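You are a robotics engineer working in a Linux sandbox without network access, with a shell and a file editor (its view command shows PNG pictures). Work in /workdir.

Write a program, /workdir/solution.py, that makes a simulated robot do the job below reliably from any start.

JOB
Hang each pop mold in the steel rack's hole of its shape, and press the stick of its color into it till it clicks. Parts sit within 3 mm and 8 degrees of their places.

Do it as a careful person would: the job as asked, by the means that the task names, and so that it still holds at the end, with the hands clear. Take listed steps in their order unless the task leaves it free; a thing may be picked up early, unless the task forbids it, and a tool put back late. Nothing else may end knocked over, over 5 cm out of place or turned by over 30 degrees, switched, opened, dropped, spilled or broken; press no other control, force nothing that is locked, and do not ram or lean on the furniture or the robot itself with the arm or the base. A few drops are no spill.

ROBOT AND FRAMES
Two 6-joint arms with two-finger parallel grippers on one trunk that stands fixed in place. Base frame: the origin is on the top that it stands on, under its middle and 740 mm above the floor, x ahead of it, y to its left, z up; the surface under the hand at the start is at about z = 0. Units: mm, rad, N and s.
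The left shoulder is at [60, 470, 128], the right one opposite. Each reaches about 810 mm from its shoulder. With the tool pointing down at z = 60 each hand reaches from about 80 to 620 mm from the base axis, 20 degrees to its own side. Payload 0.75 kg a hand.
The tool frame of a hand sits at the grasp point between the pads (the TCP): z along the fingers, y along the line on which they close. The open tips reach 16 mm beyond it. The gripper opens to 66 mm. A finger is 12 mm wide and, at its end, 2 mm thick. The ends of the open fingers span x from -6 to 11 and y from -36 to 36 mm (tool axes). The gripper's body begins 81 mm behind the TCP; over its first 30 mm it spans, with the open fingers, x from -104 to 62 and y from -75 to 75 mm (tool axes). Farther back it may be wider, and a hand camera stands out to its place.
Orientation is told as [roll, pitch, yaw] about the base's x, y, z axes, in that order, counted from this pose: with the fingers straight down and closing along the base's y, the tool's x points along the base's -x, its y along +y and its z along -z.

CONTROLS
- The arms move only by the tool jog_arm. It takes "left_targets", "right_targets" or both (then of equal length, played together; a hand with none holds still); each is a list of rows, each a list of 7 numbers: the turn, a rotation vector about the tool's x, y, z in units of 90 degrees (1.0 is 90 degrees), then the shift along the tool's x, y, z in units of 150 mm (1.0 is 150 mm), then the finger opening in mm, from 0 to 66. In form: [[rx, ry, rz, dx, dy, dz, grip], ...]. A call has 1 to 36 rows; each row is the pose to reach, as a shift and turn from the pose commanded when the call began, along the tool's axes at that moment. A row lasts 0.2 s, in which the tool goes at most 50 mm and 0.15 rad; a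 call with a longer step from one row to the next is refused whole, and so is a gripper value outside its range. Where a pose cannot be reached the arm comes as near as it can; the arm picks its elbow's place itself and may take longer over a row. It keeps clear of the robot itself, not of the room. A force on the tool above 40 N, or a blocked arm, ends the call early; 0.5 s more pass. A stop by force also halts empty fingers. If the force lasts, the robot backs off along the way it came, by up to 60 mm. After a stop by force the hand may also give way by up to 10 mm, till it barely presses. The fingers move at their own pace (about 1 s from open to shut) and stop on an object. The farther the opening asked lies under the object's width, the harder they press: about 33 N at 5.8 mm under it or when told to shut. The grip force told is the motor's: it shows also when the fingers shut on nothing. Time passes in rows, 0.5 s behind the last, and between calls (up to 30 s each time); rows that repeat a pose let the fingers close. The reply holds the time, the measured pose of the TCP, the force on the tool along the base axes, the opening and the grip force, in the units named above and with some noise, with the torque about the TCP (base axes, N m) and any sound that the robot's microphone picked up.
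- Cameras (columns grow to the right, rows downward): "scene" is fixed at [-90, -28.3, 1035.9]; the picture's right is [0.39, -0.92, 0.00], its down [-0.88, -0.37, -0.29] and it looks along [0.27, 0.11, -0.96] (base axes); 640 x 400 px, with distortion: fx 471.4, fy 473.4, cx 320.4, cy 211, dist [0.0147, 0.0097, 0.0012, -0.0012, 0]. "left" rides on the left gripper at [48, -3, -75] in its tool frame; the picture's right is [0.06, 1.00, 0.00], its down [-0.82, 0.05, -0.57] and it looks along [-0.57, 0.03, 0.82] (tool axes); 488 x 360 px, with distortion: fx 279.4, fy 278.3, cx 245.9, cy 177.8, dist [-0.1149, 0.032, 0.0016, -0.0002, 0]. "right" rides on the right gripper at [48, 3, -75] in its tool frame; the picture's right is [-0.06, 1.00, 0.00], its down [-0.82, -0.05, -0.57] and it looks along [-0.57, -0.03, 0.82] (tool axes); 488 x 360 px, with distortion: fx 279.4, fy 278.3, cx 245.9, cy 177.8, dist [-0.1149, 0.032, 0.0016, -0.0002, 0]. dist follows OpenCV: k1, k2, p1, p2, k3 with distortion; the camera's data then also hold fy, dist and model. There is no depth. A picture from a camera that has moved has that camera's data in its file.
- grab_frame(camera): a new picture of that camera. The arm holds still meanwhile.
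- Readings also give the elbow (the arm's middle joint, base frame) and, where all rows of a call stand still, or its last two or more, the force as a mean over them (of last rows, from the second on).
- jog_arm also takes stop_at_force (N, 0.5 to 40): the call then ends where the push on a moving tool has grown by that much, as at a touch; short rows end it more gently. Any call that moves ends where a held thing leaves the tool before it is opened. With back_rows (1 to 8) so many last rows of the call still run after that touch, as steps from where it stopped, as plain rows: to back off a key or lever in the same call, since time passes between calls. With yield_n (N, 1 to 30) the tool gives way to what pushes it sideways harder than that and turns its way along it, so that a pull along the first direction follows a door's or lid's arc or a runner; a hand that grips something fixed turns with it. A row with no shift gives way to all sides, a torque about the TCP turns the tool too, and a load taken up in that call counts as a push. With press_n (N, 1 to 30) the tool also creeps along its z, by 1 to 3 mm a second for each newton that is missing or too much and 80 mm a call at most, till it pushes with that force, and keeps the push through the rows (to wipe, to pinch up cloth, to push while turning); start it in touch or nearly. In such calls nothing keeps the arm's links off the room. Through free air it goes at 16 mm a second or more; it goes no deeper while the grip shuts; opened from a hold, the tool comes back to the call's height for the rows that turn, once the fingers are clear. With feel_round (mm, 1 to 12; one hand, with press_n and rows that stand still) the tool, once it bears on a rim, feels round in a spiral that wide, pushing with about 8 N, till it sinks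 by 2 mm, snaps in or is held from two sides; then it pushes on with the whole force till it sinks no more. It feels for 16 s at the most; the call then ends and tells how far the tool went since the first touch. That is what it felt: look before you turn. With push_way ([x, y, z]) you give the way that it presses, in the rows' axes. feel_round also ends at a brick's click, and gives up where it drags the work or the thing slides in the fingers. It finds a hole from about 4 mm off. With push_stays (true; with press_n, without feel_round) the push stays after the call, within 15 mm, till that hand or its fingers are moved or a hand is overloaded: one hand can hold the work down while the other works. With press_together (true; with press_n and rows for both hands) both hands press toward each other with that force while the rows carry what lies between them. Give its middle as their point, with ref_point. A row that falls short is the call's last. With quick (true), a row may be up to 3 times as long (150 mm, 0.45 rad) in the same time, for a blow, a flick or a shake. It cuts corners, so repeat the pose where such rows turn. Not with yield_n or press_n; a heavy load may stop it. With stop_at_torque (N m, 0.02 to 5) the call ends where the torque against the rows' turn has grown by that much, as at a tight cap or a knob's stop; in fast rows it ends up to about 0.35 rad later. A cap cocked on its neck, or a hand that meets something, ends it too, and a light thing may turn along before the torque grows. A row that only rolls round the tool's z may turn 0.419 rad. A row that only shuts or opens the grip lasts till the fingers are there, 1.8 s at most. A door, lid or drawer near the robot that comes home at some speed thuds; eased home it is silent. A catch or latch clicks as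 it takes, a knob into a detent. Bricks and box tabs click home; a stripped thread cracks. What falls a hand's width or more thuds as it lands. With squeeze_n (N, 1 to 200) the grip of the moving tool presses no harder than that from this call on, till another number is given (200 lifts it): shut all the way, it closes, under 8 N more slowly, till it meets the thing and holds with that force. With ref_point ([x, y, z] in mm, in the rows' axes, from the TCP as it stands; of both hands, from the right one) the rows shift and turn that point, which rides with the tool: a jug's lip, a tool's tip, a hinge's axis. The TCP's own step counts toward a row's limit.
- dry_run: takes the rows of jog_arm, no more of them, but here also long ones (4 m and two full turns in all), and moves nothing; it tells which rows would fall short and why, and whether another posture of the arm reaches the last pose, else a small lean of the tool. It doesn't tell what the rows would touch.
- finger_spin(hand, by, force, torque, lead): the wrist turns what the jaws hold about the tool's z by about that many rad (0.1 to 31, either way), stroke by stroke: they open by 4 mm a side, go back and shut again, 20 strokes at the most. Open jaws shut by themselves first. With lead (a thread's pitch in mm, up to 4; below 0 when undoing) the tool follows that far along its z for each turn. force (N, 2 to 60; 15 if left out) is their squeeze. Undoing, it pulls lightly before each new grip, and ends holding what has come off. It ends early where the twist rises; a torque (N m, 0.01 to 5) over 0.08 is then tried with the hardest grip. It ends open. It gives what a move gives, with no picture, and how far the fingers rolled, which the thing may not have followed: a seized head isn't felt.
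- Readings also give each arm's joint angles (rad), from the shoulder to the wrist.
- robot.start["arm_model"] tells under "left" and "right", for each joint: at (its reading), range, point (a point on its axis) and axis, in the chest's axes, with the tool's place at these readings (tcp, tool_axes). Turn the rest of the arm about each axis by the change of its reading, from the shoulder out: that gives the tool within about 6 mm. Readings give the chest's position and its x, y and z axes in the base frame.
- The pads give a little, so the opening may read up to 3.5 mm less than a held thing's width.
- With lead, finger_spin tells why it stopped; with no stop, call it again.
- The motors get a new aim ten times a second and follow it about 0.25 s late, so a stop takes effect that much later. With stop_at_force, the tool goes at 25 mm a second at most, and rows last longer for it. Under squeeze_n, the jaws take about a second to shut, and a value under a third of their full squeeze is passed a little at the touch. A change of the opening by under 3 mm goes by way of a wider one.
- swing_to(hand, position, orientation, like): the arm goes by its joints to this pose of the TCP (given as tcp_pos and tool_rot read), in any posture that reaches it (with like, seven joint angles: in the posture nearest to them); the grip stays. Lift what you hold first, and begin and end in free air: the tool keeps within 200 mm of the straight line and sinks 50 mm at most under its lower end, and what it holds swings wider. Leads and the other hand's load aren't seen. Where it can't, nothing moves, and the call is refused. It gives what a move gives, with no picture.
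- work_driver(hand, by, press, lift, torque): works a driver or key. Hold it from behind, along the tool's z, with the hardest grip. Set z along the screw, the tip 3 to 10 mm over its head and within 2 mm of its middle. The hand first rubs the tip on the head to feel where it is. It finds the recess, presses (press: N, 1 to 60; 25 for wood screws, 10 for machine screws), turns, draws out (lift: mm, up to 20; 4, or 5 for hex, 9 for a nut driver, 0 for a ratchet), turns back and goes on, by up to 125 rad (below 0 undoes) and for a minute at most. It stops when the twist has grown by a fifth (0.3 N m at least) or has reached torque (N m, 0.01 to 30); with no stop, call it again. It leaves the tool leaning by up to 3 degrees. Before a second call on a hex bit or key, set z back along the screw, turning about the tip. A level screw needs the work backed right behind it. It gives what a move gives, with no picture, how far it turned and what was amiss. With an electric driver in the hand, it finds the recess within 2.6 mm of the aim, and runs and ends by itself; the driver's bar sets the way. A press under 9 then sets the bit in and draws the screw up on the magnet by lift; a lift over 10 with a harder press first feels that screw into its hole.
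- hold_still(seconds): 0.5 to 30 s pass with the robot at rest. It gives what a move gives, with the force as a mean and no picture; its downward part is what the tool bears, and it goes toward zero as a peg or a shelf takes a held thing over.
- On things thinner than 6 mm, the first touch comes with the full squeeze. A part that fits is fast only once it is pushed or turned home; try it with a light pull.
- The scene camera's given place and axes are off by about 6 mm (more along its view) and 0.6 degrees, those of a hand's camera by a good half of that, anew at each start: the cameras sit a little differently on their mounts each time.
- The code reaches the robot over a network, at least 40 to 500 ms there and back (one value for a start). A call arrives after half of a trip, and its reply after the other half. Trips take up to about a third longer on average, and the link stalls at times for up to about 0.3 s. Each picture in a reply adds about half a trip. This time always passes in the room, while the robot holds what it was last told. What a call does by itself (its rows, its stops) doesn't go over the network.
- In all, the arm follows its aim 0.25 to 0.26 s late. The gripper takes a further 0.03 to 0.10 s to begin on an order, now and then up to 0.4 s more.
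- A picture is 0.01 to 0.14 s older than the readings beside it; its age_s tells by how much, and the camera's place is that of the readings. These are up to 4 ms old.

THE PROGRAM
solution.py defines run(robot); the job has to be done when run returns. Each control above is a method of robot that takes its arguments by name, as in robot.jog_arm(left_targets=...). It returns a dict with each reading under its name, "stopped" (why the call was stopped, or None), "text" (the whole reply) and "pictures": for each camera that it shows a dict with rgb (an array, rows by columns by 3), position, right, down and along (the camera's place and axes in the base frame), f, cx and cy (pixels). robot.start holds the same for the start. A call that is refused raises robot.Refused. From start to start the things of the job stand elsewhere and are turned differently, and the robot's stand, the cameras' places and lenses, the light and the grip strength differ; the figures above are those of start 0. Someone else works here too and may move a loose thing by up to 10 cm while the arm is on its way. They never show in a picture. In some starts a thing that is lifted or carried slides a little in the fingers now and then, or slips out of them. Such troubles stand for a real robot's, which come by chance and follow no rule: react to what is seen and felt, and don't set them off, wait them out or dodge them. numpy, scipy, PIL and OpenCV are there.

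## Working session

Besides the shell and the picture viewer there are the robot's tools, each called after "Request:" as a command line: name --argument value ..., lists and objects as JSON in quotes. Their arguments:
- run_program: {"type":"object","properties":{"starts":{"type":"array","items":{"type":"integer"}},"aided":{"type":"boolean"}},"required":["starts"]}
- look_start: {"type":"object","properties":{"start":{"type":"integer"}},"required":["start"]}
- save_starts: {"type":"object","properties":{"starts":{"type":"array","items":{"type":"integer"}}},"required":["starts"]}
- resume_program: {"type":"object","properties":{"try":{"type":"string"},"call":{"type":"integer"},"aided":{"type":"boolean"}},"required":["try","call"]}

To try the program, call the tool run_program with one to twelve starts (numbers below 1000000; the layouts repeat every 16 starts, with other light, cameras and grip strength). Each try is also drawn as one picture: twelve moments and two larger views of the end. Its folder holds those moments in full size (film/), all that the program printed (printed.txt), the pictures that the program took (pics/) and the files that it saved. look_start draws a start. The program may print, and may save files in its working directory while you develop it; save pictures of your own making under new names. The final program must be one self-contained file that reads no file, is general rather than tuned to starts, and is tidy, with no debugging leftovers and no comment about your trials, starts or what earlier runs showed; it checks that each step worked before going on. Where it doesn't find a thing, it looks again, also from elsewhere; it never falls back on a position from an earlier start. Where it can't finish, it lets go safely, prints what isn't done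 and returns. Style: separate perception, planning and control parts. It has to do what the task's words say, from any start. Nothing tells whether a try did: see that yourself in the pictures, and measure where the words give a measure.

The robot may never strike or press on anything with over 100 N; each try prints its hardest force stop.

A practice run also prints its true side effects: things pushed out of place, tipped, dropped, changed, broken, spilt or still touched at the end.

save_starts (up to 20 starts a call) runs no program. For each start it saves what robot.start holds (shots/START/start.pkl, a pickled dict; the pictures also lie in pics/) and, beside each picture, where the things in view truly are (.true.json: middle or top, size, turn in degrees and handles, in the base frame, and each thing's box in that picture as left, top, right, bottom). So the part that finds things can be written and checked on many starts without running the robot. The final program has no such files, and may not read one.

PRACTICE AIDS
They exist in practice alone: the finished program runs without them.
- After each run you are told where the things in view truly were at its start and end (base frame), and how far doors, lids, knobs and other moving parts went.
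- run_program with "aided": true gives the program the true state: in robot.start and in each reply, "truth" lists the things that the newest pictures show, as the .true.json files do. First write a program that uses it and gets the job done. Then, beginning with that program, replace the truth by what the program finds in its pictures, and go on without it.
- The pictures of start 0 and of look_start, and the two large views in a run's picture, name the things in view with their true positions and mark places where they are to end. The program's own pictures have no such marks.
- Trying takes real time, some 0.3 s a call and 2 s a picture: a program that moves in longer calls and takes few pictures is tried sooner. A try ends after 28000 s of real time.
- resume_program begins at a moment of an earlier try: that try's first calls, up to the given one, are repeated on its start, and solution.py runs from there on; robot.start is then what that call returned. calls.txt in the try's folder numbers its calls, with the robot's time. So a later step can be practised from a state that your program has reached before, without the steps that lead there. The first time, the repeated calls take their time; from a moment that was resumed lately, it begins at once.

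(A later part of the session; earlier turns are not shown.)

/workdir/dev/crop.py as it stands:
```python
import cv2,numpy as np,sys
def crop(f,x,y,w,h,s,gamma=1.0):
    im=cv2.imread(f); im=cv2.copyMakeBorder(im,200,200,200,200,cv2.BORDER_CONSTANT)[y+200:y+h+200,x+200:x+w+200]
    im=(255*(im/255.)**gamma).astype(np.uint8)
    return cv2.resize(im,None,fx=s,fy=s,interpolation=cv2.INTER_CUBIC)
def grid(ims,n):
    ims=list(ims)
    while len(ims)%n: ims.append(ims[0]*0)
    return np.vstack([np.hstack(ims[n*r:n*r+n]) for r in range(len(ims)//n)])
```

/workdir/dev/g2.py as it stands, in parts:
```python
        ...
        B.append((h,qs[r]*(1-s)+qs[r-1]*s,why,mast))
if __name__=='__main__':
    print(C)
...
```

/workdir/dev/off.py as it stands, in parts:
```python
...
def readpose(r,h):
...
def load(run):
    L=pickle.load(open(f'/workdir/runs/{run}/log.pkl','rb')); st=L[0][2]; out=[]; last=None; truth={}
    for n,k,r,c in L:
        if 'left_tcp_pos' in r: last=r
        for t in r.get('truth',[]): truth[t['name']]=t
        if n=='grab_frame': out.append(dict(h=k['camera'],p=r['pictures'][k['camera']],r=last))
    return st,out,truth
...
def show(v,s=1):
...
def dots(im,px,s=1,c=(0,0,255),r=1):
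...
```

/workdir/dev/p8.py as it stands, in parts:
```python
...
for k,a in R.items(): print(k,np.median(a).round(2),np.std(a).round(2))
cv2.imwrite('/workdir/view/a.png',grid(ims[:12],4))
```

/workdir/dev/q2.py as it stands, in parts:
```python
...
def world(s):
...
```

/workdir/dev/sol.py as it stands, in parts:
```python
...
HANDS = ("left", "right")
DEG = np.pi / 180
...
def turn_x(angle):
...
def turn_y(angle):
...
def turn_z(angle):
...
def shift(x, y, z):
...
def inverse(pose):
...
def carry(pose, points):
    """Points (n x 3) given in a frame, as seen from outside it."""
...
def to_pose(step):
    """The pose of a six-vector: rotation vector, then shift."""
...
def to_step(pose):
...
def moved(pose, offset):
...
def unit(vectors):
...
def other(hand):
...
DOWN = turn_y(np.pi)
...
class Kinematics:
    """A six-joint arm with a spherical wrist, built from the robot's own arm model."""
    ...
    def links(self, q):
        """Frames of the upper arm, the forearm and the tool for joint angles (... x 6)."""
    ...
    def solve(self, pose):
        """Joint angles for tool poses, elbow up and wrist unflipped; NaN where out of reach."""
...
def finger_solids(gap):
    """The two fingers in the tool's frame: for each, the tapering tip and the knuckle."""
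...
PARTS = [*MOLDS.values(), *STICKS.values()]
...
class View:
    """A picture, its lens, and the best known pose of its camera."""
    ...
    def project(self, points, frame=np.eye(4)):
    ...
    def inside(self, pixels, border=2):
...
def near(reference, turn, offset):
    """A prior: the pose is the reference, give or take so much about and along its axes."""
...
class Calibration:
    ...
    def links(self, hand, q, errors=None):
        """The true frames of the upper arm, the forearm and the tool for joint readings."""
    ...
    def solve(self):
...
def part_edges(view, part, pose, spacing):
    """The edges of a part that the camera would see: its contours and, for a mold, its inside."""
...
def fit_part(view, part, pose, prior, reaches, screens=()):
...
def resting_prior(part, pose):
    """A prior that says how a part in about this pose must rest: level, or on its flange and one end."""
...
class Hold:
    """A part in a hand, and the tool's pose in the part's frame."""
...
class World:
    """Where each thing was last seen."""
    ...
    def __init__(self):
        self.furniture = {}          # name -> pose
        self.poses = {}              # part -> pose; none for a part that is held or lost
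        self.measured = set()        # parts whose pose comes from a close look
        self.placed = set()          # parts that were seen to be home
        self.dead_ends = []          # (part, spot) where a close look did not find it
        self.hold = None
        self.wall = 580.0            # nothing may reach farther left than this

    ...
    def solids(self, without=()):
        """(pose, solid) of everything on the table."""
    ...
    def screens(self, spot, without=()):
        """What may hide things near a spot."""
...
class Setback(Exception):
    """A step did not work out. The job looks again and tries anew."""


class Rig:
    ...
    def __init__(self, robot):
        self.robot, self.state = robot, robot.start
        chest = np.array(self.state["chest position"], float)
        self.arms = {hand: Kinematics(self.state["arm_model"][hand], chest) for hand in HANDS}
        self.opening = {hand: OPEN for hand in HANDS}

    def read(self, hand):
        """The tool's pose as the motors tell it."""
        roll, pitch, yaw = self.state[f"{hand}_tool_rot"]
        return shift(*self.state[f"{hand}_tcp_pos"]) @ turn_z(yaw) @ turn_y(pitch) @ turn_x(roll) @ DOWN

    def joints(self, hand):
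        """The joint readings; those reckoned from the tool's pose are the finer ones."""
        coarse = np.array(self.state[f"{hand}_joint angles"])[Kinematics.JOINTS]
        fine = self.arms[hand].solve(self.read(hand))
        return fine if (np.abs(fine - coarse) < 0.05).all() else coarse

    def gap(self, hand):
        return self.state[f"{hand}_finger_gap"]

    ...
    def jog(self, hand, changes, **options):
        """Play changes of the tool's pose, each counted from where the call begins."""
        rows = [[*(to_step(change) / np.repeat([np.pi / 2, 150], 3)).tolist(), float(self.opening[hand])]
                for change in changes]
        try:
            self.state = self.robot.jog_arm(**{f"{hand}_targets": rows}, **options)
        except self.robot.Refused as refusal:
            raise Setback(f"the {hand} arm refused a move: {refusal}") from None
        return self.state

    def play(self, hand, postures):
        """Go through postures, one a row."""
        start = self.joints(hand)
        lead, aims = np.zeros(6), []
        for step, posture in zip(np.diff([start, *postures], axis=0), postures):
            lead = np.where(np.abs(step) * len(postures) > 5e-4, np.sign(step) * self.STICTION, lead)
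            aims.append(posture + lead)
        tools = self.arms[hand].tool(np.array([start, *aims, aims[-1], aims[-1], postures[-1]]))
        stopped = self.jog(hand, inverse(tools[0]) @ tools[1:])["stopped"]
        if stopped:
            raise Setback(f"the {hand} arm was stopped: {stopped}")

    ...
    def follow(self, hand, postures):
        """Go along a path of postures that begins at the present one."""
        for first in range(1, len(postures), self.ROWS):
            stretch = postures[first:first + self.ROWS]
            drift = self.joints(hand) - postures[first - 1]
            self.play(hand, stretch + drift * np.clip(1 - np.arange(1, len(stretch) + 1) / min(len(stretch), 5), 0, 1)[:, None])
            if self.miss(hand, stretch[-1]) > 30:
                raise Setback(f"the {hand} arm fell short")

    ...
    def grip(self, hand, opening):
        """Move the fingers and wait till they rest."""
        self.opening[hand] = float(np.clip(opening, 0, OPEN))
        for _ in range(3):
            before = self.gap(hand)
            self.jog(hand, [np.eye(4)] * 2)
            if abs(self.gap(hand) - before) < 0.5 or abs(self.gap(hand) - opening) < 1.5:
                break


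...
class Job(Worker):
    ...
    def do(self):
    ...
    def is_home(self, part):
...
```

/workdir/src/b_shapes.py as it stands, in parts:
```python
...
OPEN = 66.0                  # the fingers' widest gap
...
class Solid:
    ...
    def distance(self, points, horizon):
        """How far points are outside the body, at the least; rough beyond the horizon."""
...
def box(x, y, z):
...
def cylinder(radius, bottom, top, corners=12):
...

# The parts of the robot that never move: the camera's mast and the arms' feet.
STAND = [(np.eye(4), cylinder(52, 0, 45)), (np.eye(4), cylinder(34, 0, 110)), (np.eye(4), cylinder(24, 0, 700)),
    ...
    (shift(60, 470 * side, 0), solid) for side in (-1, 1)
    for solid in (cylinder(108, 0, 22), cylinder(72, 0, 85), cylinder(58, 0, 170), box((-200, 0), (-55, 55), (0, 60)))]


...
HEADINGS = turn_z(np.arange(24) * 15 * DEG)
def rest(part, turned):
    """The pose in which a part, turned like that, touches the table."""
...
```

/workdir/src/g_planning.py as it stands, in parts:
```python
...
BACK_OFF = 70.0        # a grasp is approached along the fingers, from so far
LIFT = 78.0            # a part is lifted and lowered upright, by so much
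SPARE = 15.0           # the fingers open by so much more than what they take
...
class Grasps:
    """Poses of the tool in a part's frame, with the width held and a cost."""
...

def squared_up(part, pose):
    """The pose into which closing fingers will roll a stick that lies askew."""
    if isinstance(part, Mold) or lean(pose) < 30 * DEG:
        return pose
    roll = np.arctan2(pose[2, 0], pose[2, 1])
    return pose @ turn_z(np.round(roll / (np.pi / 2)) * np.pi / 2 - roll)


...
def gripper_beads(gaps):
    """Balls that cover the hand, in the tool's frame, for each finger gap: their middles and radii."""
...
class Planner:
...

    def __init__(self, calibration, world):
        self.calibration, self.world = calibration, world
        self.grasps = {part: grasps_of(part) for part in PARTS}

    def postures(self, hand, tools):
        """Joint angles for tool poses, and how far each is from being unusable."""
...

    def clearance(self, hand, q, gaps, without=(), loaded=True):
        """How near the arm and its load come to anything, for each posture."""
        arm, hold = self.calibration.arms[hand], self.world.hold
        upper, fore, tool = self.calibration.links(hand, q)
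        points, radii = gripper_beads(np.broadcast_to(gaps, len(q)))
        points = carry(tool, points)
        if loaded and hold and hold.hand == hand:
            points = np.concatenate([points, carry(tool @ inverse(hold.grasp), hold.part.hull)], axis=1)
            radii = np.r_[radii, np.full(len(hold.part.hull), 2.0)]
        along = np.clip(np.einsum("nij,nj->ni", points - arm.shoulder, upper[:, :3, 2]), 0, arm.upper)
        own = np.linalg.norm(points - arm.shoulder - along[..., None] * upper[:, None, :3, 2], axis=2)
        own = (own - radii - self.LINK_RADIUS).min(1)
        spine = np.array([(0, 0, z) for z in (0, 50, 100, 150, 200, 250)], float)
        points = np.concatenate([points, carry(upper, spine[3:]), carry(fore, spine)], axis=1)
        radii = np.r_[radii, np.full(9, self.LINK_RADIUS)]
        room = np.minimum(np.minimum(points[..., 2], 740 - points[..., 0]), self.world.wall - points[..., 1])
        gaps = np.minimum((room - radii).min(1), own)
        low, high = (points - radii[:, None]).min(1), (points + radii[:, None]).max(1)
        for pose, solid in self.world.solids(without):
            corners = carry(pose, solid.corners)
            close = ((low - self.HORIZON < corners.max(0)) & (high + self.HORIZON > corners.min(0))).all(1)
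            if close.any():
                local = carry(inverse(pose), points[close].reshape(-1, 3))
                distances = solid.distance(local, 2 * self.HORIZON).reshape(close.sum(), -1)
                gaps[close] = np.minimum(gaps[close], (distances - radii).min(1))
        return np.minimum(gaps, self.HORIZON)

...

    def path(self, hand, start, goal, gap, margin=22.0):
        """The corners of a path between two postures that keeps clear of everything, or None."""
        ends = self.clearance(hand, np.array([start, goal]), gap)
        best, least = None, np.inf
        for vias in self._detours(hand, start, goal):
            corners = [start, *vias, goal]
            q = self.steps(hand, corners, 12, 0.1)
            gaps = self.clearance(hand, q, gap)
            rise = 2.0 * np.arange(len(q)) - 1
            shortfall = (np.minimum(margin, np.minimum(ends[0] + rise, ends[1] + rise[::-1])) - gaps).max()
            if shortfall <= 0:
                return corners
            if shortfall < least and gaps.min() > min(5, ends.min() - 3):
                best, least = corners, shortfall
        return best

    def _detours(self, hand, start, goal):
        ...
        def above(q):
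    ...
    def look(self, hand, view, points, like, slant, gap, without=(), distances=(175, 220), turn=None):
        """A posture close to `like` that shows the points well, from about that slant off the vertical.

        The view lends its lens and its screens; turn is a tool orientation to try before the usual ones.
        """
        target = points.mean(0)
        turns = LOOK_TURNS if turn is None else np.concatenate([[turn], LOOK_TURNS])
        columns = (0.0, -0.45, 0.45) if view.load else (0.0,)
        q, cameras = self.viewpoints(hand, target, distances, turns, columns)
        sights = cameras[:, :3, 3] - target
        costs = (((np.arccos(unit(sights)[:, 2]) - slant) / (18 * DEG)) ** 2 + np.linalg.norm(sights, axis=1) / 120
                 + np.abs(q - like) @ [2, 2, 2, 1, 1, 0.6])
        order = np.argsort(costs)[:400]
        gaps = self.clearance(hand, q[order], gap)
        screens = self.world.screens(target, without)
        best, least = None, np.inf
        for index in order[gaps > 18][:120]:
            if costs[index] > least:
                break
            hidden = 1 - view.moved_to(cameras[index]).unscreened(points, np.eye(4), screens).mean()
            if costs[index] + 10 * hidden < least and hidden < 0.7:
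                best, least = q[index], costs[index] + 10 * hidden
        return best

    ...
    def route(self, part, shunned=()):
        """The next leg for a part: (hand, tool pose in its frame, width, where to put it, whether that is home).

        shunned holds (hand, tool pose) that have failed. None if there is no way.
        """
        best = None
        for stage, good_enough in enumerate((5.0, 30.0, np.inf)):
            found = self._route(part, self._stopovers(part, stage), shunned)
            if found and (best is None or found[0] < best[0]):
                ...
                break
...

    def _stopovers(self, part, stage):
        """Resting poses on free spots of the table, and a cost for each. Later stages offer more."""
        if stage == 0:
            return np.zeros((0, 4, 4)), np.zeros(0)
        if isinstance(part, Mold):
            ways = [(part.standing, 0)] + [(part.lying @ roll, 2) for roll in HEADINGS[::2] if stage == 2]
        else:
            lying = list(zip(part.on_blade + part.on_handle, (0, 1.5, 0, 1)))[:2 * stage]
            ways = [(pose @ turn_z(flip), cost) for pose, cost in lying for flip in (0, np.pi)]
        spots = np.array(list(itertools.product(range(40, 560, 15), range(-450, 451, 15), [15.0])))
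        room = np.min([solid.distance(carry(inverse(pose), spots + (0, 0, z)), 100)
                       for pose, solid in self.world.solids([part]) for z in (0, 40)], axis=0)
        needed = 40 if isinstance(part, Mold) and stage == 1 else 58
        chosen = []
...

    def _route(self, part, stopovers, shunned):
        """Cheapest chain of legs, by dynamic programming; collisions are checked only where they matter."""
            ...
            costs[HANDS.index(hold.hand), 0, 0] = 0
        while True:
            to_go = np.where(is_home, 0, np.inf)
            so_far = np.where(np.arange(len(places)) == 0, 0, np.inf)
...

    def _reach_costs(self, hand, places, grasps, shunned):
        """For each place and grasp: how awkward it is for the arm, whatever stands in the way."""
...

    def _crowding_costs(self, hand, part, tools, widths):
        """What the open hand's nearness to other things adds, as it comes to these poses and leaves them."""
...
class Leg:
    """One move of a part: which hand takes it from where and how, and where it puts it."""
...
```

```bash
cd /workdir && cat > dev/lg.py <<'E'
import pickle,numpy as np,sys
np.set_printoptions(precision=1,suppress=True,linewidth=250)
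d=pickle.load(open(f'/workdir/runs/{sys.argv[1]}/log.pkl','rb')); L=d['log']
for i in range(int(sys.argv[2]),min(int(sys.argv[3]),len(L))):
    n,k,e=L[i]
    if n=='grab_frame': print(i,'pic',k['camera']); continue
    if n=='dry_run': print(i,'dry',e['text'][:100]); continue
    hh='left' if 'left_targets' in k else 'right'
    rows=k[hh+'_targets']
    print(i,hh[0],len(rows),np.array(rows[-1])*[90,90,90,150,150,150,1],'p',e[hh+'_tcp_pos'],'F',e[hh+'_contact_force'],'g',e[hh+'_finger_gap'],*([e[hh+'_joint angles']] if len(sys.argv)>4 else []),{a:b for a,b in k.items() if 'targets' not in a and a!='push_way'} or '',*[l[:150] for l in e['text'].split('\n') if not l.startswith(('left_','right_','time','chest','truth','left joints','right joints'))])
E
python3 dev/lg.py 008_start7 481 493 q; python3 dev/lg.py 008_start7 322 335 q
```

```text
481 l 2 [ 0.   0.   0.   0.   0.   0.  36.6] p [-7.7, 212.1, 85.3] F [0.1, 1.6, 2.3] g 36.8 [2.304, -0.323, 0.0, 2.606, -0.983, 0.829, -1.299]  stops so far: 2, the hardest at 52 N
482 l 9 [ 0.2 -0.2 -0.3  0.5 -2.4 45.  36.6] p [6.5, 187.3, 49.0] F [-1.4, -1.0, -2.2] g 36.8 [2.164, -0.155, 0.0, 2.616, -1.185, 0.661, -1.154]  stops so far: 2, the hardest at 52 N
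483 l 4 [-0.2  0.4 -0.7  3.  -0.8 -1.1 36.6] p [7.5, 185.1, 54.1] F [-0.2, 0.4, 0.6] g 36.8 [2.155, -0.173, 0.0, 2.616, -1.19, 0.66, -1.145]  stops so far: 2, the hardest at 52 N
484 l 4 [ 0.3 -0.3  0.5 -2.1 -0.7  1.2 36.6] p [7.8, 185.7, 50.1] F [-2.8, -3.0, -0.3] g 36.8 [2.157, -0.159, 0.0, 2.616, -1.194, 0.658, -1.15]  stops so far: 2, the hardest at 52 N
485 l 4 [ 0.   0.2 -0.5  0.8 -0.2 -1.6 36.6] p [8.6, 186.5, 53.8] F [0.2, 0.2, 2.4] g 36.8 [2.159, -0.175, 0.0, 2.62, -1.189, 0.667, -1.148]  stops so far: 2, the hardest at 52 N
486 l 4 [ 0.  -0.3  0.3 -1.3  0.9  1.4 36.6] p [8.5, 188.0, 49.7] F [0.7, 1.4, -2.5] g 36.8 [2.159, -0.162, 0.0, 2.62, -1.18, 0.661, -1.152]  stops so far: 2, the hardest at 52 N
487 l 6 [-0.1  0.4 -0.   2.8 -0.  24.2 36.6] p [15.3, 171.2, 33.4] F [0.0, -0.2, 0.5] g 36.8 [2.087, -0.068, 0.0, 2.606, -1.335, 0.593, -1.047]  stops so far: 2, the hardest at 52 N
488 l 4 [ 0.2  0.1 -0.6 -0.4 -1.5  0.1 36.6] p [16.1, 171.1, 35.3] F [-0.2, -0.3, 0.6] g 36.8 [2.087, -0.075, 0.0, 2.609, -1.342, 0.599, -1.014]  stops so far: 2, the hardest at 52 N
489 l 4 [ 0.2 -0.4  1.  -1.9 -0.8  1.2 36.6] p [16.8, 172.4, 31.8] F [-1.3, -0.4, -0.2] g 36.8 [2.087, -0.063, 0.0, 2.609, -1.339, 0.597, -1.042]  stops so far: 2, the hardest at 52 N
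490 l 4 [-0.3  0.2 -0.8  1.   0.3 -0.9 36.6] p [16.8, 172.2, 33.2] F [-0.2, 0.7, -2.0] g 36.8 [2.086, -0.07, 0.0, 2.609, -1.337, 0.597, -1.026]  stops so far: 2, the hardest at 52 N
491 l 2 [0. 0. 0. 0. 0. 0. 0.] p [16.6, 172.2, 33.1] F [0.1, 1.0, -0.1] g 20.8 [2.086, -0.07, 0.0, 2.609, -1.335, 0.595, -1.028]  stops so far: 2, the hardest at 52 N
492 l 2 [0. 0. 0. 0. 0. 0. 0.] p [16.5, 172.2, 33.1] F [-0.1, 0.6, 0.0] g 20.8 [2.086, -0.07, 0.0, 2.609, -1.335, 0.595, -1.028]  stops so far: 2, the hardest at 52 N
322 l 4 [ 0.3 -0.2 -0.5 -2.8 -0.1 -4.4 66. ] p [314.3, -96.0, 92.8] F [0.3, -1.2, -1.2] g 64.7 [1.288, 0.63, 0.0, 1.265, -0.691, 0.749, 1.07] 
323 pic left
324 l 2 [ 0.   0.   0.   0.   0.   0.  36.6] p [315.6, -95.4, 94.4] F [1.7, -5.0, -0.6] g 36.7 [1.288, 0.63, 0.0, 1.265, -0.702, 0.752, 1.077] 
325 l 8 [ 0.1 -0.1  0.   1.1 -0.9 43.6 36.6] p [337.7, -113.1, 66.0] F [-3.5, 8.8, -0.3] g 36.7 [1.257, 0.749, 0.0, 1.147, -0.682, 0.731, 1.044] 
326 l 4 [-0.  -0.2  0.3  2.1  1.4  3.6 36.6] p [339.7, -114.3, 63.2] F [0.3, -2.8, 0.7] g 36.7 [1.253, 0.754, 0.0, 1.154, -0.695, 0.709, 1.049] 
327 l 4 [-0.5  0.2 -0.1  1.9  1.3 -0.  36.6] p [339.7, -113.1, 62.6] F [0.7, -2.2, 0.2] g 36.7 [1.255, 0.754, 0.0, 1.155, -0.705, 0.716, 1.061] 
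328 l 4 [-0.1  0.4  0.   0.9  0.3 -0.  36.6] p [338.3, -110.8, 60.4] F [-1.9, 6.1, -0.6] g 36.7 [1.255, 0.754, 0.0, 1.155, -0.688, 0.726, 1.045] 
329 l 4 [ 0.3 -0.6 -0.1 -2.4 -0.8  0.1 36.6] p [340.0, -113.8, 63.1] F [1.1, -3.3, -0.5] g 36.7 [1.255, 0.754, 0.0, 1.155, -0.707, 0.71, 1.059] 
330 l 6 [-0.2  0.5 -0.1  2.   2.  24.9 36.6] p [353.7, -119.0, 42.5] F [-2.9, 8.0, 0.2] g 36.7 [1.234, 0.827, 0.0, 1.08, -0.682, 0.717, 1.028] 
331 l 4 [ 0.4 -0.5  0.1 -2.1 -1.4  0.1 36.6] p [353.4, -122.0, 43.4] F [-1.4, 5.4, -0.1] g 36.7 [1.234, 0.829, 0.0, 1.075, -0.681, 0.705, 1.025] 
332 l 4 [-0.2 -0.1  0.  -0.4  1.2 -0.2 36.6] p [354.4, -121.8, 44.1] F [0.3, -0.5, 0.6] g 36.7 [1.234, 0.829, 0.0, 1.075, -0.686, 0.707, 1.025] 
333 l 2 [0. 0. 0. 0. 0. 0. 0.] p [354.4, -122.1, 44.2] F [-0.8, 0.1, -0.2] g 21.0 [1.234, 0.829, 0.0, 1.075, -0.688, 0.705, 1.026] 
334 l 2 [0. 0. 0. 0. 0. 0. 0.] p [354.4, -122.1, 44.2] F [0.0, 1.6, 0.0] g 21.0 [1.234, 0.829, 0.0, 1.075, -0.688, 0.705, 1.026] 
```

```bash
cd /workdir && cat > dev/vw.py <<'E'
# offline: rebuild logged views and worlds
from off import *
BY={p.name:p for p in PARTS}
def log(run): return pickle.load(open(f'/workdir/runs/{run}/log.pkl','rb'))
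def rebuild(e):
    v=View(e['p'],e['pose']); w=World()
    if e['hand']!='scene': v.screens=[(e['tool'],s,2.0) for s in finger_solids(e['gap'])]
    w.furniture=dict(e['furniture']); w.poses={BY[n]:x for n,x in e['poses'].items()}; w.measured={BY[n] for n in e['measured']}; w.placed={BY[n] for n in e['placed']}
    if e['hold']:
        h,n,g,wd=e['hold']; w.hold=Hold(h,BY[n],g,wd)
        if h==e['hand']: v.load=(e['tool']@inverse(g),BY[n].solids)
    return v,w
def draw(im,v,part,pose,s,c=(255,255,255)):
    e=part_edges(v,part,pose,2.0); px=v.project(e.points,pose); dots(im,px[v.inside(px)],s,c,0)
def picture(e,s=1.3,known=True):
    v,w=rebuild(e); im=show(v,s)
    if known:
        for p,x in w.poses.items():
            if carry(inverse(v.pose),x[None,:3,3])[0,2]>30: draw(im,v,p,x,s)
        if v.load: draw(im,v,w.hold.part,v.load[0],s,(0,255,255))
    cv2.putText(im,f"{e['n']} {e['hand']}",(4,16),0,0.55,(0,0,255),2); return im
if __name__=='__main__':
    d=log(sys.argv[1]); V={e['n']:e for e in d['views']}; ns=[int(a) for a in sys.argv[2:]]
    ims=[picture(V[min(V,key=lambda k:abs(k-n))],1.3 if len(ns)<=4 else 0.87) for n in ns]
    ims=[cv2.resize(i,ims[0].shape[1::-1]) for i in ims]
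    cv2.imwrite('/workdir/view/a.png',grid(ims,2 if len(ns)<=4 else 3))
E
cd dev && python3 vw.py 008_start7 76 203 260 340 343 364
```

```text
(no output)
```

View /workdir/view/a.png

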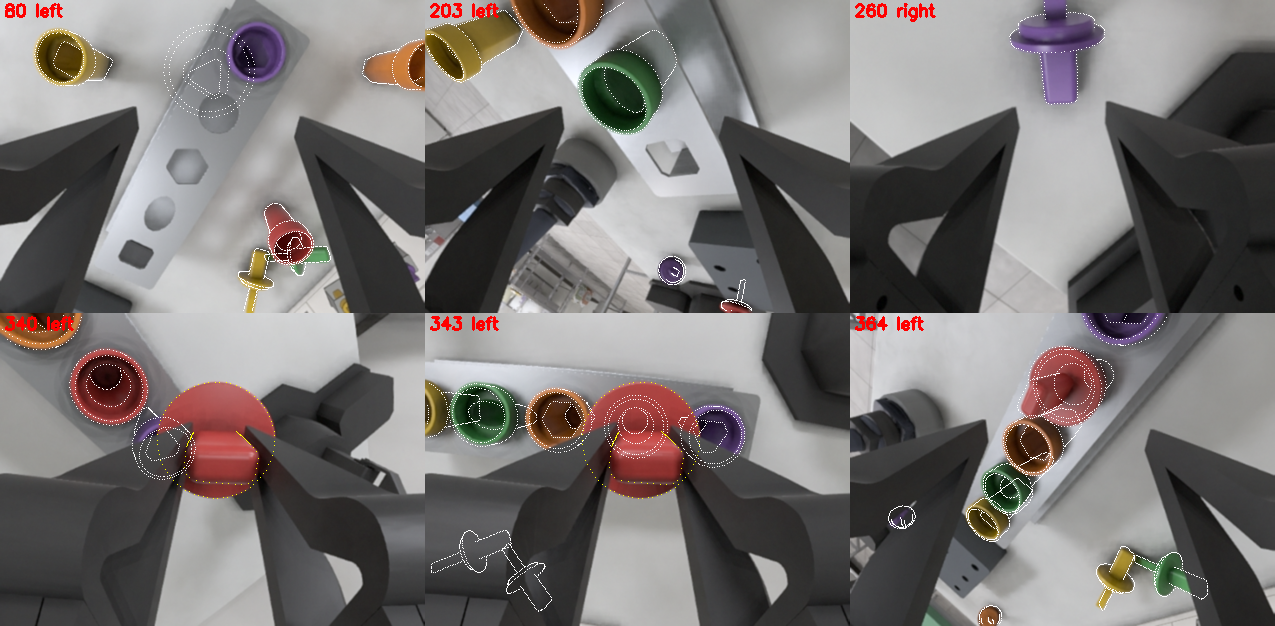

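```bash
cd /workdir/dev && cat > s1.py <<'E'
from vw import *
run=sys.argv[1]; d=log(run); L=d['log']
st=pickle.load(open(f'/workdir/shots/{int(run.split("start")[1])%16}/start.pkl','rb'))
arms={h:Kinematics(st['arm_model'][h],np.array(st['chest position'])) for h in HANDS}
last=st; R=[]; prev={h:np.zeros(6) for h in HANDS}
for i,(n,k,e) in enumerate(L):
    if n!='jog_arm': continue
    h='left' if 'left_targets' in k else 'right'; a=arms[h]; rows=np.array(k[h+'_targets'])
    T0=readpose(last,h); q0=a.solve(T0); q1=a.solve(readpose(e,h))
    Q=a.solve(np.array([T0@to_pose(r[:6]*np.repeat([np.pi/2,150],3)) for r in rows]))
    step=Q[-1]-q0; lead=Q[-2]-Q[-1]
    if len(rows)==4 and not e['stopped'] and 'reach' not in e['text'] and 'press_n' not in k: R.append((step,lead,q1-q0,prev[h].copy(),q0))
    if len(rows)==2 and abs(e[h+'_finger_gap']-last[h+'_finger_gap'])<1: print('still',(q1-q0)*1e3,round(e['time']-last['time'],1)) if np.abs(q1-q0).max()>2e-3 else None
    prev[h]=np.where(np.abs(lead)>5e-4,np.sign(lead),prev[h]); last=e
R=np.array(R); print(len(R))
for j in range(6):
    s,l,got,p=R[:,0,j],R[:,1,j],R[:,2,j],R[:,3,j]; m=np.abs(l)>5e-4; sg=np.sign(l); err=(got-s)*sg*1e3
    for name,mm in (('same',m&(sg==p)),('rev',m&(sg!=p))):
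        print(j,name,mm.sum(),'step',np.percentile(np.abs(s[mm])*1e3,[25,50,75]),'over',np.percentile(err[mm],[5,25,50,75,95]))
    if (~m).sum(): print(j,'none',(~m).sum(),np.percentile(np.abs(got[~m]-s[~m])*1e3,[50,90]))
E
python3 s1.py 008_start7
```

```text
still [-0.98 -1.16  1.85  2.35 -2.6  -2.99] 1.4
still [-0.26 -0.93  0.79  0.61 -2.8  -0.43] 1.3
still [ 0.19  1.63 -0.08 -2.22 -1.1   0.41] 1.9
still [ 1.73 -0.44  1.07 -2.45 -0.57  2.42] 2.0
still [ 0.45 -0.03 -0.04 -0.42 -2.52  0.43] 1.9
still [-0.6  -0.94  1.79  1.28 -2.72 -1.06] 1.2
still [-0.67 -0.8   0.95 -2.47 -2.11  1.62] 1.3
175
0 same 62 step [0.85 1.36 2.41] over [-2.16 -0.61  0.63  2.27  4.22]
0 rev 69 step [1.21 2.31 3.59] over [-3.9  -1.41  0.13  2.    4.83]
0 none 44 [0.42 1.18]
1 same 61 step [1.3  2.15 3.87] over [-4.11 -1.3  -0.56  0.6   4.01]
1 rev 95 step [2.58 4.77 7.5 ] over [-3.91  0.3   3.51  6.15  8.9 ]
1 none 19 [0.36 1.42]
2 same 84 step [1.12 2.63 5.14] over [-4.78 -0.57  0.81  2.38  5.74]
2 rev 72 step [1.16 2.38 4.  ] over [-4.17 -1.74 -0.61  0.79  3.65]
2 none 19 [0.49 1.31]
3 same 61 step [1.18 1.99 3.71] over [-4.45 -0.48  1.01  4.    8.17]
3 rev 87 step [1.77 3.01 4.57] over [-3.67 -1.13  0.49  2.07  5.51]
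3 none 27 [1.25 3.53]
4 same 64 step [1.7  3.26 4.96] over [-2.75 -0.44  1.72  3.45  6.55]
4 rev 88 step [1.86 3.35 4.82] over [-3.76 -0.81  1.43  3.56  6.88]
4 none 23 [1.86 4.59]
5 same 69 step [1.44 2.54 4.84] over [-2.82 -0.51  0.67  3.09  8.64]
5 rev 77 step [1.79 3.33 5.71] over [-4.84 -2.01 -0.43  3.05  7.51]
5 none 29 [0.61 2.2 ]
```

```bash
cd /workdir/dev && cat > s2.py <<'E'
from vw import *
d=log('008_start7'); V={e['n']:e for e in d['views']}
print(sorted(V))
for n,name in ((76,'purple mold'),(78,'purple mold'),(203,'green mold'),(117,'red mold'),(151,'orange mold'),(246,'yellow mold'),(364,'red stick'),(366,'red stick')):
    e=V[min(V,key=lambda k:abs(k-n))]; v,w=rebuild(e); p=BY[name]
    if p not in w.poses: continue
    pose=w.poses[p]; sc=w.screens(pose[:3,3],[p])
    for prior in (near(pose,8*DEG,8.),resting_prior(p,pose)):
        f=fit_part(v,p,pose,prior,(8,6,4,3,2,2),sc); print(e['n'],name,f.count,round(f.quality,2),round(f.share,2),to_step(inverse(pose)@f.pose)/np.repeat([DEG,1],3),'view slant',round(np.arccos(unit(v.pose[:3,3]-pose[:3,3])[2])/DEG))
E
python3 s2.py; python3 vw.py 008_start7 76 203 117 366
```

```text
[5, 7, 9, 11, 14, 16, 18, 21, 24, 26, 28, 31, 33, 36, 39, 41, 52, 54, 57, 80, 82, 84, 95, 97, 100, 117, 119, 121, 130, 132, 134, 151, 153, 155, 163, 165, 177, 180, 182, 203, 205, 207, 219, 221, 225, 246, 249, 251, 257, 260, 262, 264, 266, 268, 270, 273, 275, 277, 279, 282, 284, 287, 289, 292, 301, 305, 319, 324, 338, 340, 343, 364, 366, 369, 373, 382, 384, 386, 388, 390, 392, 394, 396, 398, 403, 405, 410, 416, 433, 435, 438, 440, 444, 447, 461, 466, 478, 481, 495, 497, 499, 501, 503, 505, 507, 509, 511, 513, 515, 517, 519, 521, 523, 525, 527, 529, 531, 533, 535]
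80 purple mold 227 0.06 1.0 [ 5.72 -3.99 -4.63  0.61  0.25 -1.45] view slant 3
80 purple mold 240 0.05 1.0 [  0.    -0.   -19.98   0.8    1.6   -5.03] view slant 3
80 purple mold 227 0.06 1.0 [ 5.72 -3.99 -4.63  0.61  0.25 -1.45] view slant 3
80 purple mold 240 0.05 1.0 [  0.    -0.   -19.98   0.8    1.6   -5.03] view slant 3
203 green mold 164 0.61 0.65 [ 2.4  -0.63 -6.67 -0.    0.65  0.06] view slant 45
203 green mold 128 0.49 0.51 [ 0.1  -0.03  1.15  0.61 -0.51 -1.5 ] view slant 45
117 red mold 175 0.84 0.69 [-0.11  0.07 -0.88 -0.15 -0.87  0.85] view slant 47
117 red mold 175 0.84 0.69 [-0.01  0.02 -1.11 -0.16 -0.87  0.86] view slant 47
151 orange mold 176 0.79 0.68 [-0.01 -0.09  1.65 -0.28  0.37  0.47] view slant 47
151 orange mold 179 0.79 0.69 [-0.02 -0.    2.51 -0.34  0.33  0.53] view slant 47
246 yellow mold 163 0.89 0.64 [-0.11  0.98  0.32  0.48  0.04  0.71] view slant 45
246 yellow mold 176 0.82 0.69 [-0.01  0.14  1.12  0.76  0.14  1.1 ] view slant 45
364 red stick 122 0.77 1.0 [-1.21 -0.48 -3.45 -0.01  0.28 -1.71] view slant 26
364 red stick 124 0.72 1.0 [-0.11  0.03 -3.55  0.07  0.4  -1.69] view slant 26
366 red stick 122 0.77 1.0 [-1.07 -0.32 -3.72  0.1   0.6  -1.66] view slant 26
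366 red stick 122 0.72 0.99 [-0.11  0.04 -3.74  0.13  0.75 -1.56] view slant 26
```

```bash
cd /workdir && cp -r src src_v1 && cat > src/h_control.py <<'E'


# =====================================================================================
# Control: moving the soft arms
# =====================================================================================

class Setback(Exception):
    """A step did not work out. The job looks again and tries anew."""


class Impasse(Setback):
    """A step cannot be done as things stand. The job turns to another part first."""


class Rig:
    """The robot's controls, in terms of postures.

    The joints stick until their aim is some way ahead. So each move leads every joint by that
    much, and takes the lead back once the joint is there. A joint that has moved comes to rest a
    little off at random, so fine corrections move as few joints as will do.
    """

    STICTION = np.array([5.0, 7.5, 5.0, 1.3, 1.3, 3.2]) * 1e-3
    SCATTER = 2.5e-3
    JOINT_CHOICES = np.array(list(itertools.product((0, 1), repeat=6)))[1:]
    MARKS = np.array([[0, 0, 0], [0, 0, 60], [25, 0, 30], [-25, 0, 30]], float)
    ROWS = 25

    def __init__(self, robot):
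        self.robot, self.state = robot, robot.start
        chest = np.array(self.state["chest position"], float)
        self.arms = {hand: Kinematics(self.state["arm_model"][hand], chest) for hand in HANDS}
        self.opening = {hand: OPEN for hand in HANDS}
        self.clicks = 0

    def read(self, hand):
        """The tool's pose as the motors tell it."""
        roll, pitch, yaw = self.state[f"{hand}_tool_rot"]
        return shift(*self.state[f"{hand}_tcp_pos"]) @ turn_z(yaw) @ turn_y(pitch) @ turn_x(roll) @ DOWN

    def joints(self, hand):
        """The joint readings; those reckoned from the tool's pose are the finer ones."""
        coarse = np.array(self.state[f"{hand}_joint angles"])[Kinematics.JOINTS]
        fine = self.arms[hand].solve(self.read(hand))
        return fine if (np.abs(fine - coarse) < 0.05).all() else coarse

    def gap(self, hand):
        return self.state[f"{hand}_finger_gap"]

    def listen(self, reply):
        self.clicks += any(word in str(reply.get("heard")) for word in ("snap", "click"))
        return reply

    def picture(self, camera):
        return self.listen(self.robot.grab_frame(camera=camera))["pictures"][camera]

    def rows(self, hand, changes):
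        """The robot's rows for changes of the tool's pose, with no jump where they pass a half turn."""
        steps = np.array([to_step(change) for change in changes])
        for before, turn in zip(steps[:, :3], steps[1:, :3]):
            if before @ turn < -4:
                turn *= 1 - 2 * np.pi / np.linalg.norm(turn)
        rows = np.c_[steps / np.repeat([np.pi / 2, 150], 3), np.full(len(steps), self.opening[hand])]
        return {f"{hand}_targets": rows.tolist()}

    def jog(self, hand, changes, **options):
        """Play changes of the tool's pose, each counted from where the call begins."""
        try:
            self.state = self.listen(self.robot.jog_arm(**self.rows(hand, changes), **options))
        except self.robot.Refused as refusal:
            raise Setback(f"the {hand} arm refused a move: {refusal}") from None
        return self.state

    def allows(self, hand, postures):
        """Whether the robot lets the arm come by these postures to the last one, so near its own body."""
        way = np.vstack([np.linspace(self.joints(hand), postures[0], 16)[1:-1], postures])
        changes = inverse(self.read(hand)) @ self.arms[hand].tool(way)
        try:
            verdict = self.robot.dry_run(**self.rows(hand, changes))["text"]
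        except self.robot.Refused:
            return True
        return not ("body" in verdict and f" {len(way)} (" in verdict)

    def play(self, hand, postures):
        """Go through postures, one a row."""
        start = self.joints(hand)
        lead, aims = np.zeros(6), []
        for step, posture in zip(np.diff([start, *postures], axis=0), postures):
            lead = np.where(np.abs(step) * len(postures) > 5e-4, np.sign(step) * self.STICTION, lead)
            aims.append(posture + lead)
        tools = self.arms[hand].tool(np.array([start, *aims, aims[-1], aims[-1], postures[-1]]))
        stopped = self.jog(hand, inverse(tools[0]) @ tools[1:])["stopped"]
        if stopped:
            raise Setback(f"the {hand} arm was stopped: {stopped}")

    def marks(self, hand, q):
        """Where points round the fingertips are, scaled so that a difference's norm is a mean distance.

        Height counts half: parts are taken and put from above.
        """
        return (carry(self.arms[hand].tool(q), self.MARKS) * (0.5, 0.5, 0.25)).reshape(*q.shape[:-1], -1)

    def miss(self, hand, goal):
        return np.linalg.norm(self.marks(hand, goal) - self.marks(hand, self.joints(hand)))

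    def follow(self, hand, postures):
        """Go along a path of postures that begins at the present one."""
        for first in range(1, len(postures), self.ROWS):
            stretch = postures[first:first + self.ROWS]
            drift = self.joints(hand) - postures[first - 1]
            fading = np.clip(1 - np.arange(1, len(stretch) + 1) / min(len(stretch), 5), 0, 1)
            self.play(hand, stretch + drift * fading[:, None])
            if self.miss(hand, stretch[-1]) > 30:
                raise Setback(f"the {hand} arm fell short")

    def settle(self, hand, goal, tolerance):
        """Nudge the arm onto a nearby posture. It gives up before the nudges add up to a push."""
        nudged = 0
        for _ in range(6):
            now = self.joints(hand)
            error = self.marks(hand, goal) - self.marks(hand, now)
            if np.linalg.norm(error) < tolerance or np.linalg.norm(nudged) > 3.5:
                return
            slopes = (self.marks(hand, now + 1e-3 * np.eye(6)) - self.marks(hand, now)).T / 1e-3
            choices = slopes * self.JOINT_CHOICES[:, None]
            steps = np.linalg.pinv(choices, rcond=1e-2) @ error
            expected = ((steps @ slopes.T - error) ** 2).sum(1) + ((choices * self.SCATTER) ** 2).sum((1, 2))
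            self.play(hand, np.linspace(now, now + steps[expected.argmin()], int(np.linalg.norm(error) / 10) + 2)[1:])
            nudged = nudged + slopes @ steps[expected.argmin()] - (self.marks(hand, self.joints(hand))
                                                                   - self.marks(hand, now))

    def push(self, hand, way, force, **options):
        """Press along a way, given in the tool's axes, with that force."""
        self.jog(hand, [np.eye(4)] * 7, press_n=force, push_way=way.tolist(), **options)

    def grip(self, hand, opening):
        """Move the fingers and wait till they rest."""
        self.opening[hand] = float(np.clip(opening, 0, OPEN))
        for _ in range(3):
            before = self.gap(hand)
            if abs(before - self.opening[hand]) < 1.5 and opening > 0:
                break
            self.jog(hand, [np.eye(4)] * 2)
            if abs(self.gap(hand) - before) < 0.5:
                break
E
python3 - <<'E'
import re
def sub(f,a,b,n=1):
    s=open(f).read(); assert s.count(a)>=1,(f,a); open(f,'w').write(s.replace(a,b) if n==0 else s.replace(a,b,n))
f='/workdir/src/b_shapes.py'
sub(f,'''# The parts of the robot that never move: the camera's mast and the arms' feet.''','''# The parts of the robot that never move: the camera's mast and the arms' feet, with the room it keeps round these.''')
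sub(f,'''(cylinder(108, 0, 22), cylinder(72, 0, 85), cylinder(58, 0, 170), box((-200, 0), (-55, 55), (0, 60)))]
''','''(cylinder(118, 0, 32), cylinder(85, 0, 98), cylinder(56, 0, 170), box((-200, 0), (-65, 65), (0, 70)))]

# The room that a parked arm takes up.
PARKED = {hand: (shift(60, 460 * side, 0), box((-60, 320), (-90, 90), (290, 540))) for hand, side in zip(HANDS, (1, -1))}
''')
f='/workdir/src/g_planning.py'
sub(f,'LIFT = 78.0            # a part is lifted and lowered upright, by so much','LIFT = 88.0            # a part is lifted and lowered upright, by so much: a little over a mold\'s height')
sub(f,'''    def __init__(self, calibration, world):
        self.calibration, self.world = calibration, world
''','''    def __init__(self, calibration, world, allows):
        self.calibration, self.world = calibration, world
        self.allows = allows         # the robot's own verdict on postures near its body
        self.caution = 0.0           # more room to keep, after a move has gone wrong
''')
sub(f,'''    def clearance(self, hand, q, gaps, without=(), loaded=True):
        """How near the arm and its load come to anything, for each posture."""
        arm, hold = self.calibration.arms[hand], self.world.hold
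        upper, fore, tool = self.calibration.links(hand, q)
        points, radii = gripper_beads(np.broadcast_to(gaps, len(q)))
        points = carry(tool, points)
        if loaded and hold and hold.hand == hand:
            points = np.concatenate([points, carry(tool @ inverse(hold.grasp), hold.part.hull)], axis=1)
            radii = np.r_[radii, np.full(len(hold.part.hull), 2.0)]
        along''','''    def beads(self, hand, tools, gaps, loaded=True):
        """Balls that cover the hand and its load at each tool pose: their middles and radii."""
        hold = self.world.hold
        points, radii = gripper_beads(np.broadcast_to(gaps, len(tools)))
        points = carry(tools, points)
        if loaded and hold and hold.hand == hand:
            points = np.concatenate([points, carry(tools @ inverse(hold.grasp), hold.part.hull)], axis=1)
            radii = np.r_[radii, np.full(len(hold.part.hull), 2.0)]
        return points, radii

    def clearance(self, hand, q, gaps, without=(), loaded=True):
        """How near the arm and its load come to anything, for each posture."""
        arm = self.calibration.arms[hand]
        upper, fore, tools = self.calibration.links(hand, q)
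        points, radii = self.beads(hand, tools, gaps, loaded)
        along''')
sub(f,'''        for pose, solid in self.world.solids(without):
            corners''','''        for pose, solid in [*self.world.solids(without), PARKED[other(hand)]]:
            corners''')
sub(f,'''    def path(self, hand, start, goal, gap, margin=22.0):
        """The corners of a path between two postures that keeps clear of everything, or None."""
        ends = self.clearance(hand, np.array([start, goal]), gap)
        best, least = None, np.inf
        for vias in self._detours(hand, start, goal):
            corners = [start, *vias, goal]
            q = self.steps(hand, corners, 12, 0.1)
            gaps = self.clearance(hand, q, gap)
            rise = 2.0 * np.arange(len(q)) - 1
            shortfall = (np.minimum(margin, np.minimum(ends[0] + rise, ends[1] + rise[::-1])) - gaps).max()
            if shortfall <= 0:
                return corners
            if shortfall < least and gaps.min() > min(5, ends.min() - 3):
                best, least = corners, shortfall
        return best
''','''    def path(self, hand, start, goal, gap):
        """The corners of a path between two postures that keeps clear of everything, or None.

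        It also keeps above the height of a mold, wherever one may have been moved to.
        """
        def shortfall(values, wanted, slope):
            rise = slope * np.arange(len(values)) - 1
            return (np.minimum(wanted, np.minimum(values[0] + rise, values[-1] + rise[::-1])) - values).max()

        best, least = None, np.inf
        for vias in self._detours(hand, start, goal):
            corners = [start, *vias, goal]
            q = self.steps(hand, corners, 12, 0.1)
            gaps = self.clearance(hand, q, gap)
            points, radii = self.beads(hand, self.calibration.tool(hand, q), gap)
            flaw = max(shortfall(gaps, 22 + self.caution, 2.0), shortfall((points[..., 2] - radii).min(1), LIFT, 2.0) / 4)
            if flaw <= 0:
                return corners
            if flaw < least and gaps.min() > min(5, gaps[0] - 3, gaps[-1] - 3):
                best, least = corners, flaw
        return best
''')
sub(f,'order[gaps > 18][:120]','order[gaps > 18 + self.caution][:120]')
sub(f,'''        """The next leg for a part: (hand, tool pose in its frame, width, where to put it, whether that is home).

        shunned holds (hand, tool pose) that have failed. None if there is no way.
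        """''','''        """The next leg for a part, or None if there is no way. shunned holds (hand, tool pose) that have failed."""''')
sub(f,'''    def _stopovers(self, part, stage):
        """Resting poses on free spots of the table, and a cost for each. Later stages offer more."""
        if stage == 0:
            return np.zeros((0, 4, 4)), np.zeros(0)
        if isinstance(part, Mold):
            ways = [(part.standing, 0)] + [(part.lying @ roll, 2) for roll in HEADINGS[::2] if stage == 2]
        else:
            lying = list(zip(part.on_blade + part.on_handle, (0, 1.5, 0, 1)))[:2 * stage]
            ways = [(pose @ turn_z(flip), cost) for pose, cost in lying for flip in (0, np.pi)]
        spots''','''    def resting_place(self):
        """Where to set down the held part, in whatever way it is held; None if there is no room."""
        hold = self.world.hold
        hanging = rest(hold.part, DOWN @ inverse(hold.grasp))
        hanging[:2, 3] = 0
        ways = resting_ways(hold.part, 2) + [(moved(hanging, (0, 0, height)), 10 + height) for height in (0, 10, 25)]
        places, costs = self._stopovers(hold.part, ways)
        grasps = Grasps(hold.grasp[None], np.array([hold.width]), np.zeros(1))
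        costs = costs + self._reach_costs(hold.hand, places, grasps, ())[:, 0]
        usable = np.flatnonzero(np.isfinite(costs))
        costs[usable] += self._crowding_costs(hold.hand, hold.part, places[usable] @ hold.grasp,
                                              np.full(len(usable), hold.width))
        return places[costs.argmin()] if np.isfinite(costs).any() else None

    def _stopovers(self, part, ways):
        """Poses on free spots of the table for some ways to rest, and a cost for each."""
        if not ways:
            return np.zeros((0, 4, 4)), np.zeros(0)
        spots''')
sub(f,'needed = 40 if isinstance(part, Mold) and stage == 1 else 58','needed = 40 if len(ways) == 1 else 58')
sub(f,'self._route(part, self._stopovers(part, stage), shunned)','self._route(part, self._stopovers(part, resting_ways(part, stage)), shunned)')
sub(f,'''def squared_up(part, pose):''','''def resting_ways(part, stage):
    """Poses in which a part can be set down, each with a cost. Later stages offer more."""
    if isinstance(part, Mold):
        return [(part.standing, 0)][:stage] + [(part.lying @ roll, 2) for roll in HEADINGS[::2] if stage == 2]
    lying = list(zip(part.on_blade + part.on_handle, (0, 1.5, 0, 1)))[:2 * stage]
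    return [(pose @ turn_z(flip), cost) for pose, cost in lying for flip in (0, np.pi)]


def squared_up(part, pose):''')
s=open(f).read()
a=s.index('        while True:\n            to_go'); b=s.index('    def _reach_costs')
s=s[:a]+'''        vetoes = 0
        while vetoes < 60:
            to_go = np.where(is_home, 0, np.inf)
            so_far = np.where(np.arange(len(places)) == 0, 0, np.inf)
            for _ in range(3 if len(stopovers[0]) else 1):
                onward = (costs + to_go[:, None]).min(1)
                to_go = np.where(is_home, 0, fee + (costs + onward[:, None]).min((0, 2)))
                held = (costs + so_far[:, None]).min(1)
                so_far[1:] = (fee + (costs + held[:, None]).min((0, 2)))[1:]
            total = (costs[:, 0] + onward).min()
            if np.isinf(total):
                break
            through = costs + np.minimum(so_far[:, None] + onward[:, None], held[:, None] + to_go[:, None])
            through[checked] = np.inf
            if through.min() <= total + 1e-6:
                next_up = np.argpartition(through.ravel(), min(400, through.size - 1))[:400]
                sides, rows, columns = np.unravel_index(next_up[np.isfinite(through.ravel()[next_up])], costs.shape)
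                for side, hand in enumerate(HANDS):
                    k, g = rows[sides == side], columns[sides == side]
                    costs[side, k, g] += self._crowding_costs(hand, part, places[k] @ grasps.poses[g], grasps.widths[g])
                    checked[side, k, g] = True
                continue
            side, g = np.unravel_index((costs[:, 0] + onward).argmin(), onward.shape)
            k = (costs[side, :, g] + to_go).argmin()
            barred = [end for end in ([k] if hold else [0, k])
                      if not self._allowed(HANDS[side], places[end] @ grasps.poses[g])]
            if not barred:
                return total, Leg(HANDS[side], start, grasps.poses[g], grasps.widths[g], places[k], bool(is_home[k]))
            costs[side, barred, g] = np.inf
            vetoes += 1
        return None

    def _allowed(self, hand, tool):
        """Whether the robot lets the hand come down to a pose, and a little nearer to the arm's foot."""
        inward = 4 * unit((self.calibration.arms[hand].shoulder - tool[:3, 3]) * [1, 1, 0])
        way = [moved(tool, (0, 0, share * LIFT)) for share in (1, 0.5, 0)] + [moved(tool, inward)]
        return self.allows(hand, self.calibration.joints(hand, np.array(way)))

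'''+s[b:]
open(f,'w').write(s)
E
```

```text
(no output)
```

```bash
cd /workdir && ls && wc -l src/*.py && grep -n "def resting_ways\|def _allowed\|PARKED\|def allows\|def push\|class Impasse" src/*.py
```

```text
dev
lsttruth.py
pics
runs
shots
solution.py
src
src_v1
start0
view
  172 src/a_geometry.py
  180 src/b_shapes.py
  349 src/c_perception.py
   88 src/d_calibration.py
  150 src/e_parts.py
  193 src/f_world.py
  386 src/g_planning.py
  145 src/h_control.py
  326 src/i_job.py
 1989 total
src/b_shapes.py:122:PARKED = {hand: (shift(60, 460 * side, 0), box((-60, 320), (-90, 90), (290, 540))) for hand, side in zip(HANDS, (1, -1))}
src/g_planning.py:51:def resting_ways(part, stage):
src/g_planning.py:128:        for pose, solid in [*self.world.solids(without), PARKED[other(hand)]]:
src/g_planning.py:338:    def _allowed(self, hand, tool):
src/h_control.py:11:class Impasse(Setback):
src/h_control.py:74:    def allows(self, hand, postures):
src/h_control.py:132:    def push(self, hand, way, force, **options):
```

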